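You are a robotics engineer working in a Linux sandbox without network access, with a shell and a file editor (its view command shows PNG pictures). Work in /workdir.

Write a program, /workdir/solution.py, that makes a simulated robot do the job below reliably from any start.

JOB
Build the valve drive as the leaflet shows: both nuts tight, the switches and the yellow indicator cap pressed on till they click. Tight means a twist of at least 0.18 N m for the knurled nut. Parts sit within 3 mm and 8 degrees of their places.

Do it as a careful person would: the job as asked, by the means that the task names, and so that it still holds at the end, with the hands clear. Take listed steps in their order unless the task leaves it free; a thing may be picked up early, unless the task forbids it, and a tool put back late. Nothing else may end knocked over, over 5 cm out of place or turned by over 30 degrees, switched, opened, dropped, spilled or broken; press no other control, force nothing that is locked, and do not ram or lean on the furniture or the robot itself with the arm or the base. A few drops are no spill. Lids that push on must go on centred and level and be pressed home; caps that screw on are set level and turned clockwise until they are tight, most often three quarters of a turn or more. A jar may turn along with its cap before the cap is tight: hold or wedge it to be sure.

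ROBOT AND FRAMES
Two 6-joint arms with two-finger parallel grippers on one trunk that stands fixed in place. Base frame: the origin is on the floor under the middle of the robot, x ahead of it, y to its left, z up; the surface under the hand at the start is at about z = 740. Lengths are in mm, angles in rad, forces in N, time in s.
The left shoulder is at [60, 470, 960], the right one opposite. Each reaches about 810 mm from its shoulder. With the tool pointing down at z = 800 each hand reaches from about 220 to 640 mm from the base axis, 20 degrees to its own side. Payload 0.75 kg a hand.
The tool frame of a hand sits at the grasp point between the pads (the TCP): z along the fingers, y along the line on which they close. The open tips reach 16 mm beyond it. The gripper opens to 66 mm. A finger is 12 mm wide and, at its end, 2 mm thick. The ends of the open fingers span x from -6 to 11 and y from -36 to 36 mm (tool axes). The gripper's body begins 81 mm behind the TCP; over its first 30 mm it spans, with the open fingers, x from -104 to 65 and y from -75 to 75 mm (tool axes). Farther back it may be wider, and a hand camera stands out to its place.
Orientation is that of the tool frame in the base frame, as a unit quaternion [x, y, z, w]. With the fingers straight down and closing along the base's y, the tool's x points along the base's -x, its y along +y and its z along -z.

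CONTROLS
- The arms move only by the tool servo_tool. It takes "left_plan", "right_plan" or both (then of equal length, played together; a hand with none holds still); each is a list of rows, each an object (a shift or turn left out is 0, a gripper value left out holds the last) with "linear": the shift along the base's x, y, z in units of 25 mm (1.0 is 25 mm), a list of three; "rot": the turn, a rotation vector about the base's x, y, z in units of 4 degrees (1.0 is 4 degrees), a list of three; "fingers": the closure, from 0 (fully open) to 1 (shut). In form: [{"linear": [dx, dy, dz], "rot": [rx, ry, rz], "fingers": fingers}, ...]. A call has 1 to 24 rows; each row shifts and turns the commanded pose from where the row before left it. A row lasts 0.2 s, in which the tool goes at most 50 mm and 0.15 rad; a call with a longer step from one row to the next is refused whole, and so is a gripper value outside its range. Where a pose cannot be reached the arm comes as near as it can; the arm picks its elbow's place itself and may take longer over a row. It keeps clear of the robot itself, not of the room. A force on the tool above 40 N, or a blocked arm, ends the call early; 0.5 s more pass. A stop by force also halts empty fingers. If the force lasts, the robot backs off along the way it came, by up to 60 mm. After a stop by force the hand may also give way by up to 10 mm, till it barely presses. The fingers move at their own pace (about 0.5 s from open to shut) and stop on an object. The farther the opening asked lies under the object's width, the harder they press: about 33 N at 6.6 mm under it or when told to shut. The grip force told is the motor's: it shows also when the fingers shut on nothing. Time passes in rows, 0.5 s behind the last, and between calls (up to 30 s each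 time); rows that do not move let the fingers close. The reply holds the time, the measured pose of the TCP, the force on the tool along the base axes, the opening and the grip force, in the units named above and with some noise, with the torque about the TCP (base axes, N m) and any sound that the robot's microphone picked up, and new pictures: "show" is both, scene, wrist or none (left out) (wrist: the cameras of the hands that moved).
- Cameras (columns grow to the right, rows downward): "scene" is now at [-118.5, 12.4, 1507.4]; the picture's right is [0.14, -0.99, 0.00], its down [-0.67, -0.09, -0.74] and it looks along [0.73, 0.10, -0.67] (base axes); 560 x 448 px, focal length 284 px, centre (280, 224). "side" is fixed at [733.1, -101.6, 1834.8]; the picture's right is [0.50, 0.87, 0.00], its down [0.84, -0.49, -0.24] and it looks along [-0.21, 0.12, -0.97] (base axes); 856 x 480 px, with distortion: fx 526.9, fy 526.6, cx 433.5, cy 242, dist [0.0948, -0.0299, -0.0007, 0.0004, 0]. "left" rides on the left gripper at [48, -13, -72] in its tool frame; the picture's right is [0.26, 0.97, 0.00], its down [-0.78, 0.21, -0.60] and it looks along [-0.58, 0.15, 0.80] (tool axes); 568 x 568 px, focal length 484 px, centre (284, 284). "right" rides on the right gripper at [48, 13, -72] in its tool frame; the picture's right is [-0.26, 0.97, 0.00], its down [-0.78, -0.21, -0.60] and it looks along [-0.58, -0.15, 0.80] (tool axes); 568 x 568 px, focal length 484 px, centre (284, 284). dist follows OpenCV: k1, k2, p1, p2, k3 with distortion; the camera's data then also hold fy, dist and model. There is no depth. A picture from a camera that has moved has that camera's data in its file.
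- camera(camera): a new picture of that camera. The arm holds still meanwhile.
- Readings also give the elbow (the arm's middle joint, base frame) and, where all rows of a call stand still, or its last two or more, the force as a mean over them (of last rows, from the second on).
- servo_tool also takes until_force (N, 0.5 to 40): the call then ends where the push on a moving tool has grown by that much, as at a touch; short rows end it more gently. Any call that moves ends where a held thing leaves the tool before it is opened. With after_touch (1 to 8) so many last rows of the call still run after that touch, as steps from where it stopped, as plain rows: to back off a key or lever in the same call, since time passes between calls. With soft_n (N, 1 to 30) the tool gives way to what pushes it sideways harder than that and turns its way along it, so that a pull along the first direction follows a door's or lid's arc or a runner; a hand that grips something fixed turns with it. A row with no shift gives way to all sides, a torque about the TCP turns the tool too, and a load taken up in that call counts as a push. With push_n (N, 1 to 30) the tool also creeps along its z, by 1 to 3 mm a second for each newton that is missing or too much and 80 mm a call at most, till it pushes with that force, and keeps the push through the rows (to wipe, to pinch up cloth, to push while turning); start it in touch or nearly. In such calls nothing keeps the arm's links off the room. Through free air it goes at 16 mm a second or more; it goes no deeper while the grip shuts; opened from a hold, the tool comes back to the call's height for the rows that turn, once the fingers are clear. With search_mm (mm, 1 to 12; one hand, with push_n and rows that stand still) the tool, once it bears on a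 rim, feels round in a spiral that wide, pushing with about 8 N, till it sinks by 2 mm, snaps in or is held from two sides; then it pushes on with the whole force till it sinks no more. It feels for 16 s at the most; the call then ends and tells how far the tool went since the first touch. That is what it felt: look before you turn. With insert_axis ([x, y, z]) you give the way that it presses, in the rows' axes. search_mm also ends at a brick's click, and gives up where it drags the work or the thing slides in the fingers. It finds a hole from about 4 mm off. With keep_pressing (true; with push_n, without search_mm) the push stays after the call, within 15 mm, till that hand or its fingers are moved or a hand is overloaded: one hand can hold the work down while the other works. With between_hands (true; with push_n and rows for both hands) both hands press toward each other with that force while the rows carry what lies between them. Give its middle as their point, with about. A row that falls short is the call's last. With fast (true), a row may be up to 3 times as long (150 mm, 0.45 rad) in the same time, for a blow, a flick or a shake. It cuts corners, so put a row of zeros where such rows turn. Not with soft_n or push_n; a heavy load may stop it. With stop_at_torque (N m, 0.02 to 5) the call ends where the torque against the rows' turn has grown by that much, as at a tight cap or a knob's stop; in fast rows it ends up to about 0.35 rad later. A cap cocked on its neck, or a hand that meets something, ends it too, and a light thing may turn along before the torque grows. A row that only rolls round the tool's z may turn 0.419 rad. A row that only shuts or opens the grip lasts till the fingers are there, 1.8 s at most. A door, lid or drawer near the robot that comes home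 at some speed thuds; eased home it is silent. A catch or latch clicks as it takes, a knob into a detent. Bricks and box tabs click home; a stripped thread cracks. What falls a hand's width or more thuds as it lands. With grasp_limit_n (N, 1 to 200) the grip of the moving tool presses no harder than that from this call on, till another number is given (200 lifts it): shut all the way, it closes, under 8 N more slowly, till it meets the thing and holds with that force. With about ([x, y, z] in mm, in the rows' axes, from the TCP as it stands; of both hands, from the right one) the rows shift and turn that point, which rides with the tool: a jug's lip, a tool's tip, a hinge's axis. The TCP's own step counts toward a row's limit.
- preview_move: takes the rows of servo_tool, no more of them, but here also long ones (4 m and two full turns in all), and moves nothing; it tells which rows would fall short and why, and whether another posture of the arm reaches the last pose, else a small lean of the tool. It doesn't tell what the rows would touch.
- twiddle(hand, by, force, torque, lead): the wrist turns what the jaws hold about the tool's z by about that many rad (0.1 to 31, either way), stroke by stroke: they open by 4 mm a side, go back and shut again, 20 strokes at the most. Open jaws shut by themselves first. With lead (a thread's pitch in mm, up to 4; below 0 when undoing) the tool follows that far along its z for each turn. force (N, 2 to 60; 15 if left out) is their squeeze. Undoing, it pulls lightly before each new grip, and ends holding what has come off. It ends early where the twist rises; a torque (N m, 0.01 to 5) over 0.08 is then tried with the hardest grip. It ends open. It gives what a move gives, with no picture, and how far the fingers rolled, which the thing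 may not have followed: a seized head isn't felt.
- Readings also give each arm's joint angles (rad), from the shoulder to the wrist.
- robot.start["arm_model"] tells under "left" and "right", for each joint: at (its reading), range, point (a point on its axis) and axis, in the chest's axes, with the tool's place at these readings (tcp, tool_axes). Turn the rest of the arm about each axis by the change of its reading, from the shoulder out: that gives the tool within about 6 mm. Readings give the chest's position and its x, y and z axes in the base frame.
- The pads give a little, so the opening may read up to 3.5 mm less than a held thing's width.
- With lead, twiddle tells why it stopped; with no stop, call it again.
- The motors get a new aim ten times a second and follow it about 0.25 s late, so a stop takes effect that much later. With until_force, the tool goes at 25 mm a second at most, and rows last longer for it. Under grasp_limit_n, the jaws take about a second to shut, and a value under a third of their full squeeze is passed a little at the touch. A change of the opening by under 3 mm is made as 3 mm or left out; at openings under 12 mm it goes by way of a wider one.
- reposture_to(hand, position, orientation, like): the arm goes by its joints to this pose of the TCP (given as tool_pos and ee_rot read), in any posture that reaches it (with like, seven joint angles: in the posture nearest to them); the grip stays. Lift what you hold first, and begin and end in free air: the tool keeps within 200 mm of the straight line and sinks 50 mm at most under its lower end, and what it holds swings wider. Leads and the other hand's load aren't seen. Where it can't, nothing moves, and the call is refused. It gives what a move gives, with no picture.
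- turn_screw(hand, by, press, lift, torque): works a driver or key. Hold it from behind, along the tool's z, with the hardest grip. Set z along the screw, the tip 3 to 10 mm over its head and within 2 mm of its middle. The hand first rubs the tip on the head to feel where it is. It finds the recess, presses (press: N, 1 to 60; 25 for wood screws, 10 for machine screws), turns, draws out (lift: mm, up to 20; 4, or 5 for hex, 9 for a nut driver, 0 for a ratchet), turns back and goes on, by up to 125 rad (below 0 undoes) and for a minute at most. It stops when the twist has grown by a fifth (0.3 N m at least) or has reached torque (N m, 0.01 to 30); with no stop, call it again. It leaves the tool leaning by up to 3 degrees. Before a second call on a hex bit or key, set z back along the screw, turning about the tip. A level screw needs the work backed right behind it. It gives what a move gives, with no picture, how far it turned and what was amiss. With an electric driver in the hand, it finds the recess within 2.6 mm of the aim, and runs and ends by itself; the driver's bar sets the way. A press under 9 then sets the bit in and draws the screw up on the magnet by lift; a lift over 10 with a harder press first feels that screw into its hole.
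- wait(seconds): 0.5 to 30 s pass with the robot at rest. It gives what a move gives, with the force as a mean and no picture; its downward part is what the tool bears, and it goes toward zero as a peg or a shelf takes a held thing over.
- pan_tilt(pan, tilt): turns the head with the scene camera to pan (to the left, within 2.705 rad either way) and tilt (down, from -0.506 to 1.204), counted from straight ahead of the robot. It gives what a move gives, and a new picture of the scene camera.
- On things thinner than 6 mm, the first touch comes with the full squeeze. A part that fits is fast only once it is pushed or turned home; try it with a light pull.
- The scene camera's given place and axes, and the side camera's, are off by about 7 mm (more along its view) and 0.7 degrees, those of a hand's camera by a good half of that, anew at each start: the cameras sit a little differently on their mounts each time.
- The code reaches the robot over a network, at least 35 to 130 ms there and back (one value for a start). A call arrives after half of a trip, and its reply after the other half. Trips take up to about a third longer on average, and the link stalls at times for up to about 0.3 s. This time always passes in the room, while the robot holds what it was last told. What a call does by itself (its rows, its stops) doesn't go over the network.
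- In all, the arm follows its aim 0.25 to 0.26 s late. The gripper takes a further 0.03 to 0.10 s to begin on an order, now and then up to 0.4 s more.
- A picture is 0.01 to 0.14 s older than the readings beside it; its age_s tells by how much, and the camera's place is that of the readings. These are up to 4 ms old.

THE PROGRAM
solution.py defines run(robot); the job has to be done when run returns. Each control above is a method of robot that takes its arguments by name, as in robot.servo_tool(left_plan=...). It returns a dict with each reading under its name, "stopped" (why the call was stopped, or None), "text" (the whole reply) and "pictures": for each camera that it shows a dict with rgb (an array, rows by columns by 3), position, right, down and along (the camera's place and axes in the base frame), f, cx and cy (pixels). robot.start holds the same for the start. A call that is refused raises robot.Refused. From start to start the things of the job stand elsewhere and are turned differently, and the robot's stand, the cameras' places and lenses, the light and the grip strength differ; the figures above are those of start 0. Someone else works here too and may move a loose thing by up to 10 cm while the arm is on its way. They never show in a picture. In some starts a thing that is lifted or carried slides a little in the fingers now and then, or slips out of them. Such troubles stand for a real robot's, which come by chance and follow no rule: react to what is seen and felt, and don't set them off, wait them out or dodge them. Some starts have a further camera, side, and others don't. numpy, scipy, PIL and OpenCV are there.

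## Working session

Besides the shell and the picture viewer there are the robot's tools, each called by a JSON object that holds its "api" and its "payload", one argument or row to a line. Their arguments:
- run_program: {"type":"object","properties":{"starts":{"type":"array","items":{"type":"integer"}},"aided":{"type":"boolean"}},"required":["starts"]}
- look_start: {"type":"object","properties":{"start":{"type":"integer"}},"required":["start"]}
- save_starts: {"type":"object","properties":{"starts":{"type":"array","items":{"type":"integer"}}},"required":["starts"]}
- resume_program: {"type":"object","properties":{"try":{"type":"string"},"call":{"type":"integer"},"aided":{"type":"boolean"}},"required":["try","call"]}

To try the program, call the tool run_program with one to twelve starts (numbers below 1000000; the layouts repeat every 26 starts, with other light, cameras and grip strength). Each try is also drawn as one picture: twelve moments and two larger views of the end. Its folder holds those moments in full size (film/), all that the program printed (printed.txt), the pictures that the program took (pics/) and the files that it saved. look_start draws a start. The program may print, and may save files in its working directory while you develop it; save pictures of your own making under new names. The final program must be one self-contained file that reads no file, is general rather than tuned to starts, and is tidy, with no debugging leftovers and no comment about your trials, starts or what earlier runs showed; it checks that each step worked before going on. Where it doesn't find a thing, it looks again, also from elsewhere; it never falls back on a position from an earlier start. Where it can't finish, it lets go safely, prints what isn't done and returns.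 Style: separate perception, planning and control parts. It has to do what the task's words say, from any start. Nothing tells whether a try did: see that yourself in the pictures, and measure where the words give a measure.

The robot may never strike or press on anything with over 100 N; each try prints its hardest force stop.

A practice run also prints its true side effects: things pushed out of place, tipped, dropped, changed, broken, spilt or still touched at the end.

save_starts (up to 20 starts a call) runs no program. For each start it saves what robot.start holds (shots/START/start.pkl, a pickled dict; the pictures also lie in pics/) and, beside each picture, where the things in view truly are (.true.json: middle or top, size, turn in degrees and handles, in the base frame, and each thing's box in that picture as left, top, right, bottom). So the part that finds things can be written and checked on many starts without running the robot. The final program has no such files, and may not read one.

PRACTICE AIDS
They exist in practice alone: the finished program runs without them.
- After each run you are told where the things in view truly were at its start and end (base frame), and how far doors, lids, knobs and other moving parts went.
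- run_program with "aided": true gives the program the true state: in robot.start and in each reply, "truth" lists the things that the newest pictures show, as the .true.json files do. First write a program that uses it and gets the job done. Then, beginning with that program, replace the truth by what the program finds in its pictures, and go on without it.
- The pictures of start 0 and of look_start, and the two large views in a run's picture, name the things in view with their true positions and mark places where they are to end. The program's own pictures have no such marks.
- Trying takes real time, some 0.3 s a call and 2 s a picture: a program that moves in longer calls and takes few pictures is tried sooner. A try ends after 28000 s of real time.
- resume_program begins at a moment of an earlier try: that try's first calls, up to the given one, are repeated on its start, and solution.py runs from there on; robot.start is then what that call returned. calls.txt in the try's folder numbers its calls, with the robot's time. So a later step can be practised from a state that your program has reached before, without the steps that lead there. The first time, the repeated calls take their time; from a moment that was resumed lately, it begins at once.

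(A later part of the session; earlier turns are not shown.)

View /tmp/m.png

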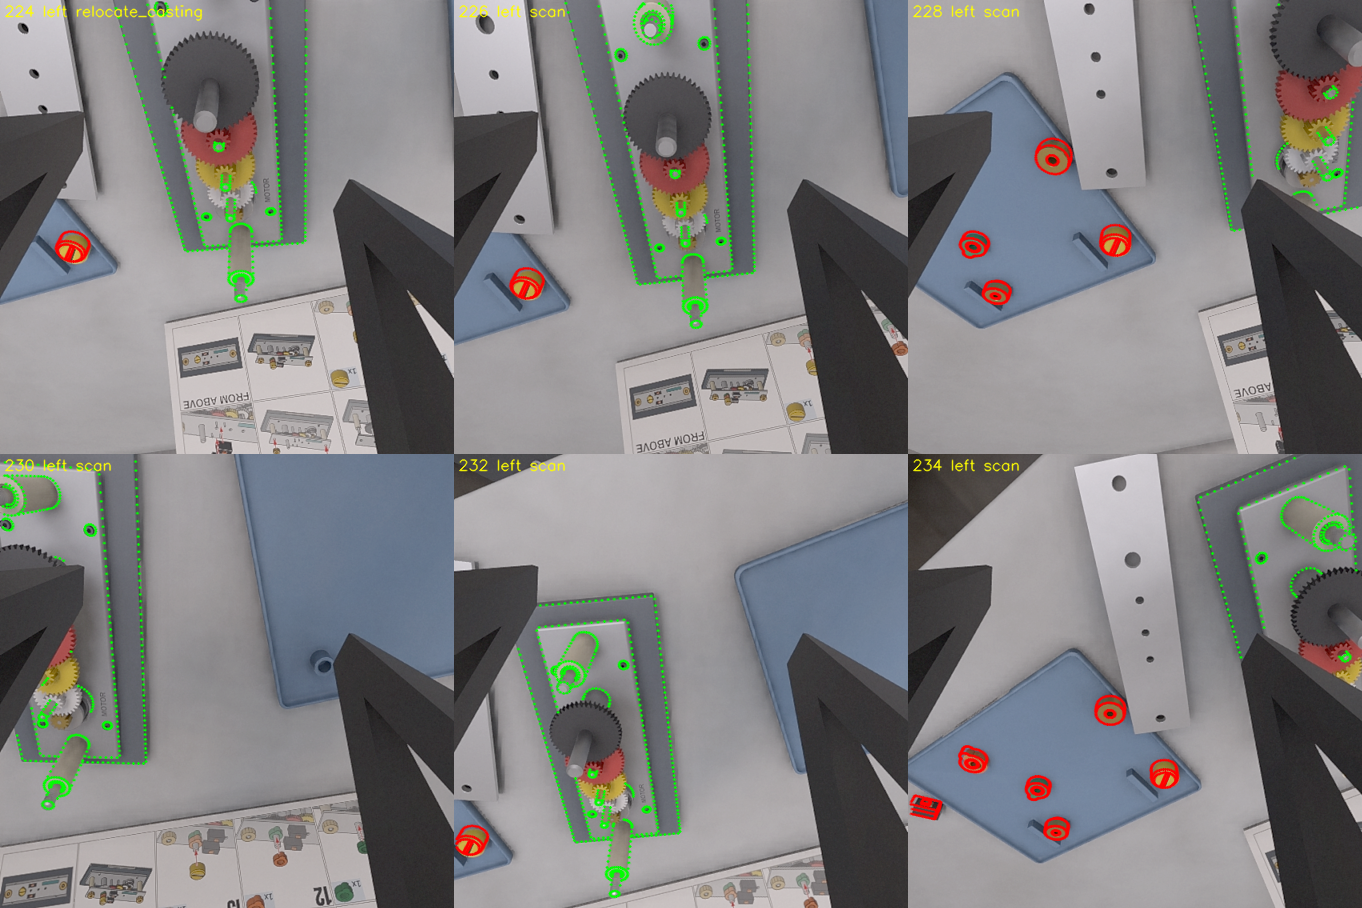

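```bash
cd /workdir; cat src/s30_tracking.py; sed -n 1,70p src/s20_models.py
```

```text
from s20_models import *  # LINK

# =====================================================================================
# Perception: fitting a known shape to the edges of a picture
# =====================================================================================

OPPONENT = np.array([[0.33, 0.34, 0.33], [0.8, -0.8, 0.0], [0.4, 0.4, -0.8]], np.float32)
EDGE_CONTRAST = 0.02     # slope of log brightness per pixel that counts as half an edge
GRAIN = 1.8              # slopes up to this many times the usual one in the dark are noise
DIRECTIONS = 8


class Picture:
    """One camera picture with its lens, its colour slopes and what is known to be in front."""

    def __init__(self, shot):
        self.rgb = np.asarray(shot["rgb"])
        self.height, self.width = self.rgb.shape[:2]
        self.focal = float(shot["f"])
        self.centre = np.array([shot["cx"], shot["cy"]], float) - 0.5
        axes = np.array([shot["right"], shot["down"], shot["along"]], float).T
        self.reading = pose(shot["position"], Rotation.from_matrix(axes).as_matrix())
        self.camera = self.reading       # best belief of the camera's pose in the room
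        self.hand = self.joints = self.grey = None      # of a hand's camera
        self.blockers = []               # (body, pose in the camera's frame, margin)
        smooth = cv2.GaussianBlur(self.rgb.astype(np.float32), (0, 0), 0.7)
        self.colour = np.log(smooth + 16) @ OPPONENT.T
        self.slope_u = cv2.Scharr(self.colour, cv2.CV_32F, 1, 0, scale=1 / 32)
        self.slope_v = cv2.Scharr(self.colour, cv2.CV_32F, 0, 1, scale=1 / 32)
        steep = np.sqrt((self.slope_u ** 2 + self.slope_v ** 2).sum(-1)) + 1e-6
        light = np.exp(cv2.blur(self.colour[..., 0], (3, 3)))
        dark = light < 70
        if dark.mean() > 0.01:           # the logarithm makes the grain of dark areas look like edges
            grain = np.maximum(GRAIN * np.median((steep * light)[dark]) * (1 / light - 1 / 110), 0)
            kept = np.maximum(1 - grain / steep, 0)[..., None]
            self.slope_u, self.slope_v = self.slope_u * kept, self.slope_v * kept
        self._ridges = {}

    def screened(self, blockers):
        """The same picture with other things known to be in front."""
        other = copy.copy(self)
        other.blockers = blockers
        return other

    def project(self, points):
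        return points[..., :2] / np.maximum(points[..., 2:], 1.0) * self.focal + self.centre

    def rays(self, pixels):
        flat = (np.asarray(pixels, float) - self.centre) / self.focal
        return np.concatenate([flat, np.ones(flat.shape[:-1] + (1,))], -1)

    def on_level(self, pixels, z):
        """Where the rays through these pixels meet a level plane of the room."""
        rays = self.rays(pixels) @ self.camera[:3, :3].T
        return self.camera[:3, 3] + rays * (z - self.camera[2, 3]) / np.minimum(rays[..., 2:], -0.05)

    def spread(self, shift, turn):
        """Covariance in the camera's axes from standard deviations in the room's."""
        return spread_of(shift, turn, self.camera[:3, :3].T)

    def shows(self, points, border=3):
        """Which points (camera frame) are in the picture and not behind a blocker."""
        pixels = self.project(points)
        seen = (points[:, 2] > 20) & (pixels > border).all(1)
        seen &= (pixels < [self.width - 1 - border, self.height - 1 - border]).all(1)
        for body, T, margin in self.blockers:
            back = inv(T)
            seen[seen] = ~body.hides(apply(back, points[seen]), back[:3, 3], margin)
        return seen

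    def sample(self, image, pixels):
        pixels = pixels.astype(np.float32)
        return cv2.remap(image, pixels[..., 0], pixels[..., 1], cv2.INTER_LINEAR,
                         borderMode=cv2.BORDER_REPLICATE)

    def profiles(self, pixels, normals, offsets):
        """Edge strength across each sample, for edges that run the expected way."""
        tangents = normals[:, ::-1] * [-1, 1]
        line = pixels[:, None] + offsets[None, :, None] * normals[:, None]
        du = sum(self.sample(self.slope_u, line + s * tangents[:, None]) for s in (-1, 0, 1)) / 3
        dv = sum(self.sample(self.slope_v, line + s * tangents[:, None]) for s in (-1, 0, 1)) / 3
        nu, nv = normals[:, 0, None, None], normals[:, 1, None, None]
        across = np.linalg.norm(du * nu + dv * nv, axis=-1)
        along = np.linalg.norm(dv * nu - du * nv, axis=-1)
        return across, np.maximum(across - 1.2 * along, 0)

    def ridges(self, spread):
        """Per direction, how near each pixel is to an edge across that direction."""
        if not self._ridges:
            uu, vv = (self.slope_u ** 2).sum(-1), (self.slope_v ** 2).sum(-1)
            uv = (self.slope_u * self.slope_v).sum(-1)
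            layers = []
            for a in np.arange(DIRECTIONS) * np.pi / DIRECTIONS:
                c, s = np.float32(np.cos(a)), np.float32(np.sin(a))
                across = np.maximum(c * c * uu + 2 * c * s * uv + s * s * vv, 0)
                along = np.maximum(uu + vv - across, 0)
                strength = np.maximum(np.sqrt(across) - 1.5 * np.sqrt(along) - 0.003, 0)
                layers.append(strength / (strength + EDGE_CONTRAST))
            self._ridges[0] = layers
        if spread not in self._ridges:
            disc = cv2.getStructuringElement(cv2.MORPH_ELLIPSE, (2 * spread - 1,) * 2)
            layers = [cv2.GaussianBlur(cv2.dilate(layer, disc), (0, 0), 0.7 * spread)
                      for layer in self._ridges[0]]
            layers = np.array(layers)
            self._ridges[spread] = layers - 0.5 * layers.mean(0)
        return self._ridges[spread]


class Fit:
    """A body's pose in the camera's frame, what the edges tell of it, and how well they agree."""

    def __init__(self, T, information=None, agreement=0.0, support=0.0):
        self.pose = T
        self.information = np.zeros((6, 6)) if information is None else information
        self.agreement = agreement       # share of the expected edges that were found
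        self.support = support           # their summed weight


def visible_edges(picture, body, T):
    """Index, camera-frame point, pixel, pixel normal and weight of each edge sample in view."""
    eye = inv(T)[:3, 3]
    points, tangents, weights = body.edges(eye)
    index = np.flatnonzero(weights > 0)
    index = index[picture.shows(apply(T, points[index]))]
    index = index[~body.hides(points[index], eye)]
    seen = apply(T, points[index])
    pixels = picture.project(seen)
    run = picture.project(seen + 0.01 * tangents[index] @ T[:3, :3].T) - pixels
    normals = run[:, ::-1] * [1, -1] / np.maximum(np.linalg.norm(run, axis=1), 1e-9)[:, None]
    return index, seen, pixels, normals, weights[index]


def edge_candidates(picture, pixels, normals, reach, keep=4):
    """Offsets and strengths (0 to 1) of the clearest edges across each sample."""
    step = 0.5 if reach <= 5 else 1.0
    offsets = np.arange(-reach, reach + step / 2, step)
    across, clear = picture.profiles(pixels, normals, offsets)
    before, here, after = across[:, :-2], across[:, 1:-1], across[:, 2:]
    strength = np.maximum(clear[:, 1:-1] - 0.003, 0) * ((here >= before) & (here > after))
    place = offsets[1:-1] + 0.5 * step * (before - after) / np.minimum(before - 2 * here + after, -1e-9)
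    best = np.argsort(-strength, axis=1)[:, :keep]
    strength = np.take_along_axis(strength, best, 1)
    place = np.where(strength > 0, np.take_along_axis(place, best, 1), 0)
    return place, strength / (strength + EDGE_CONTRAST)


def edge_jacobian(picture, seen, normals, origin):
    """Pixels that each sample moves along its normal per unit of a nudge."""
    scale = picture.focal / seen[:, 2]
    shift = np.c_[normals, -(normals * seen[:, :2]).sum(1) / seen[:, 2]] * scale[:, None]
    return np.c_[shift, np.cross(seen - origin, shift)]


def refine(picture, body, T, expected, covariance, reaches=(8, 4, 3)):
    """Pull the pose T onto the picture's edges, held by a prior (expected, covariance)."""
    prior = np.linalg.inv(covariance)
    for reach in reaches:
        _, seen, pixels, normals, weights = visible_edges(picture, body, T)
        if len(seen) < 8:
            return Fit(expected)
        place, strength = edge_candidates(picture, pixels, normals, reach)
        J = edge_jacobian(picture, seen, normals, T[:3, 3])
        pull = prior @ gap(expected, T)
        step = np.zeros(6)
        for spread in np.geomspace(reach / 2, max(reach / 5, 0.7), 5):
            miss = place - (J @ step)[:, None]
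            share = strength * np.exp(-0.5 * (miss / spread) ** 2)
            share /= share.sum(1, keepdims=True) + 0.15
            trust = weights / (2.0 * max(spread, 1.0) ** 2)
            information = (J.T * (trust * share.sum(1))) @ J
            step = np.linalg.solve(information + prior, J.T @ (trust * (share * place).sum(1)) + pull)
        T = nudged(T, step)
    near = np.exp(-0.5 * (place - (J @ step)[:, None]) ** 2)
    support = float(weights @ (np.minimum(2 * strength, 1) * near).max(1))
    return Fit(T, information, support / weights.sum(), support)


def direction_layers(normals):
    return np.round(np.arctan2(normals[:, 1], normals[:, 0]) / np.pi * DIRECTIONS).astype(int) % DIRECTIONS


def search(picture, body, expected, covariance, rng, keep=3, count=1500):
    """Likely poses within the prior, found by drawing many and narrowing down on the best."""
    _, seen, _, normals, weights = visible_edges(picture, body, expected)
    if len(seen) < 8:
        return []
    some = rng.permutation(len(seen))[:250]
    arms, normals, weights = seen[some] - expected[:3, 3], normals[some], weights[some]
    layer = direction_layers(normals)
    root = np.linalg.cholesky(covariance)
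    J = edge_jacobian(picture, seen[some], normals, expected[:3, 3])
    wander = np.sqrt(((J @ root) ** 2).sum(1).mean())
    arms = arms.astype(np.float32)

    def merit(draws, spread):
        steps = draws @ root.T
        turns = Rotation.from_rotvec(steps[:, 3:]).as_matrix().astype(np.float32)
        origins = (expected[:3, 3] + steps[:, None, :3]).astype(np.float32)
        pixels = picture.project(arms @ turns.transpose(0, 2, 1) + origins) + 0.5
        u = np.clip(pixels[..., 0], 0, picture.width - 1).astype(int)
        v = np.clip(pixels[..., 1], 0, picture.height - 1).astype(int)
        return picture.ridges(spread)[layer, v, u] @ weights / weights.sum() - 0.002 * (draws ** 2).sum(1)

    # Draws are scattered most in the directions that move the edges least.
    moves, axes = np.linalg.eigh((J @ root).T @ (J @ root) / len(J))
    draws = np.vstack([np.zeros(6), rng.normal(size=(count, 6))])
    for spread in [s for s in (6, 6, 3, 3, 2) if s <= max(wander, 3)]:
        best = draws[np.argsort(-merit(draws, spread))[:40]]
        scatter = np.minimum(0.6 * spread / np.sqrt(np.maximum(moves, 1e-9)), 0.5)
        draws = np.vstack([best, np.repeat(best, 20, 0) + (rng.normal(size=(800, 6)) * scatter) @ axes.T])
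    found = []
    for draw in draws[np.argsort(-merit(draws, 2))[:200]]:
        if all(np.sqrt(np.mean((J @ root @ (draw - other)) ** 2)) > 3 for other in found):
            found.append(draw)
            if len(found) == keep:
                break
    return [nudged(expected, root @ draw) for draw in found]


def locate(picture, body, expected, covariance, rng, keep=3, judge=None):
    """The best fit of a body near its expected pose in the camera's frame; a judge may rate each fit anew."""
    prior = np.linalg.inv(covariance)

    def merit(fit):
        off = gap(fit.pose, expected)
        return fit.agreement - 0.003 * off @ prior @ off
    starts = search(picture, body, expected, covariance, rng, keep)
    fits = [refine(picture, body, T, expected, covariance, (6, 3, 3)) for T in starts]
    for fit in fits if judge else ():
        off = gap(fit.pose, expected)
        fit.agreement = judge(fit) * min(1.0, 30 / (off @ prior @ off + 1e-9))
    return max(fits, key=merit, default=Fit(expected))


def spread_of(shift, turn, axes=np.eye(3)):
    """Covariance of a pose from its standard deviations along and about the given axes."""
    covariance = np.zeros((6, 6))
    covariance[:3, :3] = axes * (np.ones(3) * shift) ** 2 @ axes.T
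    covariance[3:, 3:] = axes * (np.ones(3) * turn) ** 2 @ axes.T
    return covariance


def carried(covariance, lever):
    """Covariance of a point that lies at lever from the origin of an uncertain pose."""
    A = np.eye(6)
    A[:3, 3:] = -skew(lever)
    return A @ covariance @ A.T


def rotated(matrix, R):
    """A covariance or information matrix in other axes."""
    A = np.kron(np.eye(2), R)
    return A @ matrix @ A.T


def edge_merits(picture, body, T, shifts, spread):
    """How well the body's edges match at pose T under each of these shifts (camera frame)."""
    _, seen, _, normals, weights = (a[::max(1, len(a) // 120)] for a in visible_edges(picture, body, T))
    if len(seen) < 20:
        return np.full(len(shifts), -np.inf)
    pixels = picture.project(seen.astype(np.float32) + shifts[:, None].astype(np.float32)) + 0.5
    u = np.clip(pixels[..., 0], 0, picture.width - 1).astype(int)
    v = np.clip(pixels[..., 1], 0, picture.height - 1).astype(int)
    return picture.ridges(spread)[direction_layers(normals), v, u] @ weights / weights.sum()


def sweep(picture, body, centre, ranges, pitch, yaws, spread, keep=3):
    """The poses on a grid on the bench (room frame) at which the body's edges match best."""
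    steps = np.array(list(itertools.product(*(np.arange(-r, r + 1, pitch) for r in ranges), [0])), np.float32)
    to_camera, found = inv(picture.camera), []
    for yaw in yaws:
        T = pose([centre[0], centre[1], BENCH_Z], rot_z(yaw))
        merits = edge_merits(picture, body, to_camera @ T, steps @ to_camera[:3, :3].T, spread)
        found += [(merits[i], shifted(T, steps[i])) for i in np.argsort(-merits)[:3] if np.isfinite(merits[i])]
    poses = []
    for _, T in sorted(found, key=lambda item: -item[0]):
        if len(poses) < keep and all(norm(gap(T, other) * [1, 1, 1, 0, 0, 100]) > 20 for other in poses):
            poses.append(T)
    return poses
from s10_geometry import *  # LINK

# =====================================================================================
# Shapes of the gripper, the casting and the parts
# =====================================================================================

HANDS = ("left", "right")
SIDE = {"left": -1, "right": 1}
FULL_OPENING = 66.0
TIP = np.array([4.2, 0.0, 16.0])         # middle of the fingertips in the tool frame


def nominal_mount(hand):
    along = unit(np.array([-0.5766, -0.1529 * SIDE[hand], 0.8026]))
    right = unit(np.cross(along, Z))
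    return pose([48.3, 12.94 * SIDE[hand], -72.0], np.c_[right, np.cross(along, right), along])


def finger_point(side, opening, x, back, out=0.0):
    """A point of a finger, back mm behind its tip and out mm outside its inner face."""
    return (x, side * (opening / 2 + 0.088 * back + out), TIP[2] - back)


def fingers_body(opening):
    body = Body()
    for side in (-1, 1):
        def at(x, back, out=0.0):
            return finger_point(side, opening, x, back, out)
        body.line(at(9.2, 0), at(-0.8, 0), 8, 1.5)
        body.line(at(-0.8, 0), at(-17.8, 50), 24)
        body.line(at(9.2, 0), at(19.2, 50), 16, 0.5)
        body.line(at(9.2, 0, 1.6), at(19.2, 50, 18.6), 24)
        body.line(at(3.1, 18), at(8.8, 46), 12, 0.5)
        body.line(at(3.1, 18), at(-6.6, 46), 12, 0.5)
    return body


def finger_solids(opening):
    body = Body()
    for side in (-1, 1):
        def section(xs, back, thick):
            return [finger_point(side, opening, x, back, out) for x in xs for out in (0, thick)]
        body.hull(section((-0.8, 9.2), 0, 1.6) + section((-26.3, 24.2), 75, 27))
        body.hull(section((10, 21.5), 59, 23) + section((10, 29), 64, 26)
                  + section((10, 33), 72, 28) + section((10, 33), 85, 28))
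    return body


@functools.lru_cache(64)
def gripper_points(hand, opening):
    """Points on the skin of the fingers and of the gripper's body (tool frame)."""
    fingers, body = [], []
    for side in (-1, 1):
        for back in (0, 3, 7, 12, 18, 24, 30, 36, 43, 50, 57, 64, 72):
            front, width, thick = 9.2 + 0.33 * back, 10 + 0.67 * back, 1.6 + 0.34 * back
            xs, outs = np.linspace(front - width, front, 3 + back // 13), np.linspace(0, thick, 2 + back // 18)
            fingers += [finger_point(side, opening, x, back, out) for x in xs for out in outs
                        if x in xs[[0, -1]] or out == thick or back < 13]
    rail = (-24, 34), (-75, 75), (-104, -80)
    camera = (38, 64), (13 * SIDE[hand] - 13, 13 * SIDE[hand] + 13), (-97, -71)
    bracket = (-108, -58), (-26, 26), (-140, -99)
    for xs, ys, zs in (rail, camera, bracket):
        grid = [np.linspace(a, b, int((b - a) / 13) + 1) for a, b in (xs, ys)]
        body += [(x, y, z) for x in grid[0] for y in grid[1] for z in zs if z == zs[1] or x in xs or y in ys]
    return np.array(fingers), np.array(body)


# The casting's frame lies on the bench under its middle, with x toward the output wheel.
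BENCH_Z = 740.0
DECK = 24.0
```

```bash
cd /workdir; sed -n '/^class Body/,$p' src/s10_geometry.py; cat src/s25_kinematics.py | sed -n 1,82p; cat dev/full.py; cat dev/exp_drop.py
```

```text
class Body:
    """A rigid shape: convex solids that hide and collide, and edges that show in pictures."""

    def __init__(self):
        self.cylinders = np.zeros((0, 5))    # x, y, radius, bottom, top
        self.hulls = []                      # (corners, planes)
        self.outlines = np.zeros((0, 6))     # cylinders whose sides show, and their weight
        self.points = np.zeros((0, 3))
        self.tangents = np.zeros((0, 3))
        self.weights = np.zeros(0)
        self.underside = None            # a body whose edges count only when seen from below

    def edge(self, points, tangents, weight):
        if weight:
            self.points = np.vstack([self.points, points])
            self.tangents = np.vstack([self.tangents, np.broadcast_to(tangents, points.shape)])
            self.weights = np.r_[self.weights, np.full(len(points), float(weight))]
        return self

    def line(self, a, b, count, weight=1.0):
        a, b = np.array(a, float), np.array(b, float)
        along = (np.arange(count)[:, None] + 0.5) / count
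        return self.edge(a + along * (b - a), unit(b - a), weight)

    def circle(self, x, y, z, radius, count=32, weight=1.0, arc=(0, 2 * np.pi)):
        a = arc[0] + (arc[1] - arc[0]) * (np.arange(count) + 0.5) / count
        c, s, o = np.cos(a), np.sin(a), np.zeros(count)
        return self.edge(np.c_[x + radius * c, y + radius * s, z + o], np.c_[-s, c, o], weight)

    def cylinder(self, x, y, radius, bottom, top, sides=1.0):
        self.cylinders = np.vstack([self.cylinders, [x, y, radius, bottom, top]])
        if sides:
            self.outlines = np.vstack([self.outlines, [x, y, radius, bottom, top, sides]])
        return self

    def hull(self, corners):
        corners = np.array(corners, float)
        planes = np.unique(ConvexHull(corners).equations.round(5), axis=0)
        self.hulls.append((corners, planes))
        return self

    def box(self, xs, ys, zs):
        return self.hull(list(itertools.product(xs, ys, zs)))

    def rectangle(self, xs, ys, z, counts, weight=1.0):
        for y in ys:
            self.line((xs[0], y, z), (xs[1], y, z), counts[0], weight)
        for x in xs:
            self.line((x, ys[0], z), (x, ys[1], z), counts[1], weight)
        return self

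    def add(self, other, T, weight=1.0):
        """Join another body at pose T, which has to keep its cylinders upright."""
        def moved(rows):
            rows = rows.copy()
            rows[:, :2] = rows[:, :2] @ T[:2, :2].T + T[:2, 3]
            rows[:, 3:5] += T[2, 3]
            return rows
        self.cylinders = np.vstack([self.cylinders, moved(other.cylinders)])
        for corners, planes in other.hulls:
            self.hulls.append((apply(T, corners), planes @ inv(T)))
        if weight:
            self.outlines = np.vstack([self.outlines, moved(other.outlines) * [1, 1, 1, 1, 1, weight]])
            self.points = np.vstack([self.points, apply(T, other.points)])
            self.tangents = np.vstack([self.tangents, other.tangents @ T[:3, :3].T])
            self.weights = np.r_[self.weights, other.weights * weight]
        return self

    def corners(self):
        """Points whose convex hull holds all solids."""
        a = np.arange(8) * np.pi / 4
        rings = [np.c_[x + 1.08 * radius * np.cos(a), y + 1.08 * radius * np.sin(a), np.full(8, z)]
                 for x, y, radius, bottom, top in self.cylinders for z in (bottom, top)]
        return np.vstack(rings + [corners for corners, _ in self.hulls])

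    def edges(self, eye, per_side=8):
        """All edge samples as seen from eye, with the sides of the cylinders."""
        if self.underside and eye[2] < self.underside.points[:, 2].min():
            return Body().add(self, np.eye(4)).add(self.underside, np.eye(4)).edges(eye, per_side)
        x, y, radius, bottom, top, weight = self.outlines.T
        away = np.hypot(eye[0] - x, eye[1] - y)
        half = np.arccos(np.clip(radius / np.maximum(away, 1e-6), 0, 1))
        angle = np.arctan2(eye[1] - y, eye[0] - x)[:, None] + half[:, None] * [-1, 1]
        sides = np.empty((len(x), 2, per_side, 3))
        sides[..., 0] = (x[:, None] + radius[:, None] * np.cos(angle))[..., None]
        sides[..., 1] = (y[:, None] + radius[:, None] * np.sin(angle))[..., None]
        along = (np.arange(per_side) + 1) / (per_side + 1)
        sides[..., 2] = (bottom[:, None] + (top - bottom)[:, None] * along)[:, None]
        weight = np.repeat(weight * (away > 1.5 * radius), 2 * per_side)
        sides = sides.reshape(-1, 3)
        return (np.vstack([self.points, sides]),
                np.vstack([self.tangents, np.tile(Z, (len(sides), 1))]),
                np.r_[self.weights, weight])

    def hides(self, points, eye, margin=-0.15):
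        """Which of the points lie behind the solids, grown by margin, as seen from eye."""
        ray = eye - points
        ray[np.abs(ray) < 1e-9] = 1e-9
        hidden = np.zeros(len(points), bool)
        if len(self.cylinders):
            x, y, radius, bottom, top = self.cylinders.T
            ox, oy = points[:, :1] - x, points[:, 1:2] - y
            a = ray[:, :1] ** 2 + ray[:, 1:2] ** 2
            b = (ox * ray[:, :1] + oy * ray[:, 1:2]) / a
            root = np.sqrt(np.maximum(b * b - (ox * ox + oy * oy - (radius + margin) ** 2) / a, 0))
            low = (bottom - margin - points[:, 2:]) / ray[:, 2:]
            high = (top + margin - points[:, 2:]) / ray[:, 2:]
            enter = np.maximum(np.maximum(-b - root, np.minimum(low, high)), 0)
            leave = np.minimum(np.minimum(-b + root, np.maximum(low, high)), 1)
            hidden |= (leave > enter).any(1)
        for _, planes in self.hulls:
            height = points @ planes[:, :3].T + planes[:, 3] - margin
            rate = ray @ planes[:, :3].T
            cross = -height / np.where(np.abs(rate) < 1e-9, 1e-9, rate)
            enter = np.where(rate <= -1e-9, cross, 0).max(1)
            leave = np.where(rate > -1e-9, cross, 1).min(1)
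            hidden |= np.minimum(leave, 1) > np.maximum(enter, 0)
        return hidden

    def distance(self, points):
        """Signed distance of points from the solids (a lower bound near the corners of hulls)."""
        nearest = np.full(points.shape[:-1], np.inf)
        if len(self.cylinders):
            x, y, radius, bottom, top = self.cylinders.T
            out = np.hypot(points[..., :1] - x, points[..., 1:2] - y) - radius
            up = np.maximum(bottom - points[..., 2:], points[..., 2:] - top)
            apart = np.hypot(np.maximum(out, 0), np.maximum(up, 0))
            nearest = (apart + np.minimum(np.maximum(out, up), 0)).min(-1)
        for _, planes in self.hulls:
            nearest = np.minimum(nearest, (points @ planes[:, :3].T + planes[:, 3]).max(-1))
        return nearest
from s20_models import *  # LINK

# =====================================================================================
# Kinematics of the arms (joints: base, shoulder, elbow, forearm roll, wrist pitch, wrist roll)
# =====================================================================================

SHOULDER = {"left": np.array([60.0, 470.0, 960.0]), "right": np.array([60.0, -470.0, 960.0])}
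UPPER_ARM = np.array([60.0, 0.0, 300.0])
FOREARM, HAND_LENGTH = 300.0, 199.5
REACH = 598.0            # farthest useful distance of the wrist from the shoulder
BODY_FRONT, BODY_TOP = 186.0, 842.0      # the robot's own body, with a margin
OUTERMOST = np.array([(64, 26, -71), (64, -26, -71), (64, 26, -97), (64, -26, -97), (34, 75, -80), (34, -75, -80),
                      (-24, 75, -80), (-24, -75, -80), (-108, 26, -99), (-108, -26, -99), (-108, 26, -140),
                      (-108, -26, -140), (30, 35, -140), (30, -35, -140), (35, 0, -180), (35, 0, -225)], float)
STIFFNESS = np.array([72.0, 280.0, 240.0, 46.0, 95.0, 10.4]) * 1e3      # N mm / rad


def forward(hand, q, with_jacobian=False):
    side = SIDE[hand]
    base = rot_z(side * q[0])
    upper = base @ rot_y(q[1])
    fore = upper @ rot_y(q[2])
    rolled = fore @ rot_z(side * q[3])
    R = rolled @ rot_y(q[4]) @ rot_z(side * q[5])
    elbow = SHOULDER[hand] + upper @ UPPER_ARM
    wrist = elbow + FOREARM * fore[:, 2]
    T = pose(wrist + HAND_LENGTH * R[:, 2], R)
    if not with_jacobian:
        return T
    axes = np.array([side * Z, base[:, 1], base[:, 1], side * fore[:, 2], rolled[:, 1], side * R[:, 2]])
    pivots = np.array([SHOULDER[hand], SHOULDER[hand], elbow, wrist, wrist, wrist])
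    return T, np.vstack([np.cross(axes, T[:3, 3] - pivots).T, axes.T])


def wrist_of(hand, T):
    return T[..., :3, 3] - HAND_LENGTH * T[..., :3, 2] - SHOULDER[hand]


def inverse(hand, T):
    """Joint angles, elbow up, of one pose or a stack of them; out of reach the arm is stretched."""
    side, upper, offset = SIDE[hand], norm(UPPER_ARM), np.arctan2(UPPER_ARM[0], UPPER_ARM[2])
    x, y, z = np.moveaxis(wrist_of(hand, T), -1, 0)
    bend = np.arccos(np.clip((x * x + y * y + z * z - upper ** 2 - FOREARM ** 2) / (2 * upper * FOREARM), -1, 1))
    shoulder = np.arctan2(np.hypot(x, y), z) - offset
    shoulder = shoulder - np.arctan2(FOREARM * np.sin(bend), upper + FOREARM * np.cos(bend))
    base, pitch = np.arctan2(y, x)[..., None], (shoulder + bend + offset)[..., None]
    radial = np.cos(base) * T[..., 0, :3] + np.sin(base) * T[..., 1, :3]
    across = np.cos(base) * T[..., 1, :3] - np.sin(base) * T[..., 0, :3]
    below = np.cos(pitch) * radial - np.sin(pitch) * T[..., 2, :3]
    along = np.sin(pitch) * radial + np.cos(pitch) * T[..., 2, :3]
    return np.stack([side * base[..., 0], shoulder, bend + offset, side * np.arctan2(across[..., 2], below[..., 2]),
                     np.arccos(np.clip(along[..., 2], -1, 1)), side * np.arctan2(along[..., 1], -along[..., 0])], -1)


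def lag_of(q):
    """How far each joint's command has to lead it: for its sag, and either way for its friction."""
    upper, fore, hand = np.sin(np.cumsum(q[[1, 2, 4]]))
    sag = [0, -10.8 - 12.3 * upper - 4.6 * fore - 10.9 * hand, -0.8 - 1.1 * upper - 6 * fore + 9.5 * hand,
           0, 0.3 + 1.2 * hand, 0]
    friction = [0.5 + 3.3 * abs(upper), 9 + 10.5 * abs(upper), 6.9, 3.9, 2.6, 2.7]
    return np.array(sag) * 1e-3, np.array(friction) * 1e-3


def bearing(hand, point):
    return heading(point[:2] - SHOULDER[hand][:2])


def tool_axes(azimuth, lean=0.0):
    """Fingers down and leaning toward the azimuth, with the camera behind and below them."""
    return rot_z(azimuth) @ rot_y(np.pi - lean)


def strain(hand, T, offsets, limit):
    """0 for an easy posture, more near the arm's limits, its singular wrist or the robot's body, infinite beyond."""
    q = inverse(hand, T) - offsets
    reach = np.linalg.norm(wrist_of(hand, T), axis=-1)
    corners = spread_out(T, OUTERMOST)
    off_body = np.maximum(corners[..., 0] - BODY_FRONT, corners[..., 2] - BODY_TOP).min(-1)
    shares = np.stack([1 + (reach - REACH) / np.where(reach < REACH, 23, 15), (q[..., 1] - 1.1) / 0.09,
                       (q[..., 2] - 2.35) / 0.3, (np.abs(q[..., 3]) - 0.8) / 1.0, (0.55 - q[..., 4]) / 0.3,
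                       (q[..., 4] - 1.85) / 0.25, (np.abs(q[..., 5]) - 2.0) / 0.8, (30 - off_body) / 22])
    return np.where(shares.max(0) <= limit, (np.maximum(shares, 0) ** 2).sum(0), np.inf)
"dev run of the whole builder with logs"
from rig import *
import resource
def attach(robot,B):
    robot.watch(B.arms); robot.B=B; robot.marks={}
    def log(*a):
        line='%d %.0fs '%(robot.n,robot.t)+' '.join('%.2f'%x if isinstance(x,float) else str(x) for x in a)
        robot.notes.append(line)
        with open('notes.txt','a') as f: f.write(line+'\n')
        if a[0] in('==','SETBACK'): robot.marks[robot.n]=state(B)
    for m in list(sys.modules.values()):
        if getattr(m,'__name__','')[:1]=='s' and m.__name__[1:3].isdigit(): m.log=log
    return log
def state(B):
    room=B.room
    return copy.deepcopy(dict(cal=room.calibration.__dict__,trays={k:t.pose for k,t in room.trays.items()},leaflet=room.leaflet.pose if room.leaflet else None,edge=room.edge,
        parts=[(q.kind.name,q.pose,q.quality,q.fast) for q in room.parts],fitted=[STEPS.index(s) for s in room.fitted],greys=B.eyes.greys,
        lost={k.name:v for k,v in room.lost.items()},picked_at=B.handler.picked_at,
        arms={h:dict({k:v for k,v in a.__dict__.items() if k in('command','synced','bias','width','gripped','in_hand')},held=room.parts.index(a.held) if a.held in room.parts else None) for h,a in B.arms.items()}))
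def put(B,S):
    room=B.room; room.calibration.__dict__.update(S['cal']); by={k.name:k for k in KINDS}; room.casting_found=True
    room.trays={k:Thing(tray_body(k),T,quality=.8) for k,T in S['trays'].items()}; room.leaflet=Thing(leaflet_body(),S['leaflet']); room.edge=S.get('edge',pose([min(T[0,3] for T in S['trays'].values())-215,0,740]))
    for n,T,q,fast in S['parts']: room.parts.append(Thing(by[n].body,T,by[n],q)); room.parts[-1].fast=fast
    for i in S['fitted']:
        p=Thing(STEPS[i].kind.body,pose(),STEPS[i].kind); room.parts.append(p); room.fit(STEPS[i],p)
    for h,a in B.arms.items():
        s=dict(S['arms'][h]); held=s.pop('held'); a.__dict__.update(s); a.held=None if held is None else room.parts[held]
    B.eyes.greys=S['greys']; room.lost={by[k]:v for k,v in S['lost'].items()}; B.handler.picked_at=S['picked_at']
def go(robot,resume=None,last=len(STEPS),limit=1500):
    robot=Spy(robot); B=Builder(robot); log=attach(robot,B); why=''; t0=time.time()
    adv=B.advance
    def advance(step):
        if robot.t>limit: raise RuntimeError('time')
        last=[n.split('SETBACK')[1] for n in robot.notes[max(i for i,n in enumerate(robot.notes) if ' == ' in n):] if 'SETBACK' in n]
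        if len(last)>4 or sum('not found' in n for n in last): raise RuntimeError('setbacks')
        return adv(step)
    B.advance=advance
    try:
        if resume:
            D=pickle.load(open('/workdir/runs/%s/log.pkl'%resume[0],'rb')); put(B,D['marks'][resume[1]]); robot.n=resume[1]
        else:
            B.eyes.survey(); log('survey',' '.join('%s:%.2f'%(p.kind.name[:8],p.quality) for p in B.room.parts))
        for step in STEPS[:last]:
            if step not in B.room.fitted: B.carry_out(step)
    except Setback as s: why=str(s)
    except Exception: why=traceback.format_exc(); log(why); why=why[-300:] if 'RuntimeError' not in why else why[-25:]
    robot.marks[robot.n]=state(B)
    try: B.withdraw()
    except Exception: why+=traceback.format_exc()[-200:]
    robot.save(marks=robot.marks,**{'final':state(B)})
    print('fitted',len(B.room.fitted),'setbacks',sum('SETBACK' in n for n in robot.notes),'%.0fs'%robot.t,'cpu %.0f'%time.process_time(),'MB',resource.getrusage(resource.RUSAGE_SELF).ru_maxrss//1024,why)
import sys,json; sys.path.insert(0,'/workdir/dev')
from full import *
def layout(robot):
    c=[t for t in robot.start['truth'] if 'casting' in t['name']][0]['centre']; best=None
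    for n in range(26):
        j=json.load(open(glob.glob('/workdir/shots/%d/**/*scene*.true.json'%n,recursive=True)[0]))
        for t in (j if isinstance(j,list) else j['things']):
            if 'casting' in t['name']:
                d=norm(np.subtract(t['centre'],c)); best=min(best or (d,n),(d,n))
    return best[1]
def drops(robot,n):
    robot=Spy(robot); B=Builder(robot); log=attach(robot,B); rng=np.random.default_rng(n); room=B.room
    try:
        B.eyes.survey()
        for step in STEPS:
            if step.kind is TOP_PLATE or robot.t>1100: continue
            try:
                B.handler.free_hands(); parts=room.of_kind(step.kind)
                if not parts: continue
                part=parts[0]; tr=B.planner.transfer(part,room.calibration.casting()@step.rest)
                if not tr: continue
                log('==',step.kind.name); arm=B.handler.pick(part,tr)
                a=arm.joints; goal=tr.goal@tr.grasp; b=arm.joints_for(shifted(goal,(BENCH_Z+125-tr.goal[2,3])*Z)) 
                s=rng.choice([0.05,0.3,0.55,1.0]); T=arm.calibration.tool(arm.hand,a+s*(b-a))
                for up in (0,20,40,60,90):
                    if room.clearance(apply(shifted(T,up*Z),arm.skin(arm.opening)),part).min()>12: break
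                arm.travel(shifted(T,up*Z)); at=part.middle; arm.held=None; room.parts.remove(part)
                arm.grip(arm.width+14); arm.grip(66); robot.tag='drop '+step.kind.name; B.eyes.snap(arm)
                name=[k for k,v in {'drive motor':[MOTOR],'small gear':GEARS[:1],'medium gear':GEARS[1:2],'large gear':GEARS[2:],'output wheel':[WHEEL],'spacer sleeve':[SLEEVE],'knurled nut':[NUT],'limit switch':[SWITCH],'indicator cap':[CAP],'switch cam':CAMS}.items() if step.kind in v][0]
                B.eyes.view(arm.hand,np.r_[at[:2],BENCH_Z],310,lowest=BENCH_Z+130)
                known=[p.middle for p in room.parts]+DONE
                new=[t for t in robot.now if t['name']==name and all(norm(np.subtract(t['centre'],k))>9 for k in known)]
                log('dropped',s,at,[(t['centre'],t['tilt']) for t in new])
                if new:
                    c=np.array(min(new,key=lambda t:norm(np.subtract(t['centre'],at)))['centre'],float); DONE.append(c)
                    B.eyes.view(arm.hand,c,150,lean=15*DEG,turn=.4,lowest=max(BENCH_Z+45,c[2]+35))
                    ghost=Thing(Body().cylinder(0,0,step.kind.radius+3,0,max(step.kind.height*.6,c[2]-BENCH_Z+12),0),pose([*c[:2],BENCH_Z])); ghost.kind=None; GH.append(ghost)
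                    room.things=lambda f=Room.things: f(room)+GH
                robot.tag=''
            except Setback as s: log('SETBACK',str(s))
    except Exception: print(traceback.format_exc()[-500:])
    robot.save(); print('drops',sum('dropped' in n for n in robot.notes),'%.0fs'%robot.t)
DONE=[]; GH=[]
def run(robot):
    n=layout(robot)
    drops(robot,n) if n in (0,3,7,16) else go(robot)
```

```bash
cd /workdir; cat tools/sub.py; grep -n -A5 'def cheapest' src/s10_geometry.py; sed -n 66,80p src/s20_models.py; grep -n 'underside' src/s20_models.py; grep -n 'LABEL_X' src/*.py | head -3; cat tools/st.py
```

```text
def sub(f,a,b,n=1):
    f='/workdir/src/'+f if '/' not in f else f
    import glob; f=glob.glob(f+'*')[0] if not f.endswith('.py') else f
    s=open(f).read(); assert s.count(a)>=1,(f,a); assert n!=1 or s.count(a)==1,(f,a,s.count(a)); open(f,'w').write(s.replace(a,b))
def between(f,a,b,new):
    "replace from the start of a up to (not including) b"
    import glob; f=glob.glob('/workdir/src/'+f+'*')[0]; s=open(f).read(); i=s.index(a); j=s.index(b,i) if b else len(s); assert s.count(a)==1,(a,s.count(a)); open(f,'w').write(s[:i]+new+s[j:])
112:def cheapest(options):
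113-    """Of pairs (cost, choice), the choice of least finite cost, or None."""
114-    cost, choice = min(options, key=lambda option: option[0], default=(np.inf, None))
115-    return choice if np.isfinite(cost) else None
116-
117-


# The casting's frame lies on the bench under its middle, with x toward the output wheel.
BENCH_Z = 740.0
DECK = 24.0
MOTOR_X, PIN_X, BUSH_X, POST_X = -55.0, (-34.0, -10.0, 17.0), 47.0, (-96.0, 96.0)
SHOULDERS = (45.0, 52.0, 59.0)
RING_TOP, PIN_TOP, BUSH_TOP, POST_TOP = 29.0, 81.0, 65.0, 95.0
TRAY_FLOOR, TRAY_RIM, RIB_TOP, TUBE_TOP, PLATE = 5.0, 9.0, 14.5, 20.4, 4.8
SWITCH_X, SWITCH_Y = 13.0, 16.3
LABEL_X, LABEL_Y = (-85.0, -25.3), (-20.3, -13.9)


def casting_body():
    body = Body()
153:    body.underside = Body().circle(0, 0, 0, 13.95, 40, 1.5)
159:    body.underside = toothed(Body().circle(0, 0, 0, 2.55, 20, 2), teeth, 0)
166:    body.underside = toothed(Body().circle(0, 0, 24, 4.5, 20), 48, 24)
src/s20_models.py:76:LABEL_X, LABEL_Y = (-85.0, -25.3), (-20.3, -13.9)
src/s20_models.py:182:    return body.rectangle(LABEL_X, LABEL_Y, PLATE + 0.1, (24, 5))
src/s42_spotting.py:144:            yield [pose(flat.point(centre), rot_z(yaw + turn)) @ pose([-np.mean(LABEL_X), -np.mean(LABEL_Y), -PLATE])
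"helpers: a room and planner from a mark of a run"
import sys; sys.path.insert(0,'/workdir/dev')
from logs import *
def room_of(S):
    room=Room(Calibration()); room.calibration.__dict__.update(copy.deepcopy(S['cal'])); room.casting_found=True
    room.trays={k:Thing(tray_body(k),T,quality=.8) for k,T in S['trays'].items()}; room.leaflet=Thing(leaflet_body(),S['leaflet']); room.edge=S['edge']
    for n,T,q,fast in S['parts']: room.parts.append(Thing(BYNAME[n].body,T,BYNAME[n],q))
    for i in S['fitted']:
        p=Thing(STEPS[i].kind.body,pose(),STEPS[i].kind); room.parts.append(p); room.fit(STEPS[i],p)
    return room
def shot(D,n): return min(D['shots'],key=lambda s:abs(s['n']-n))
```

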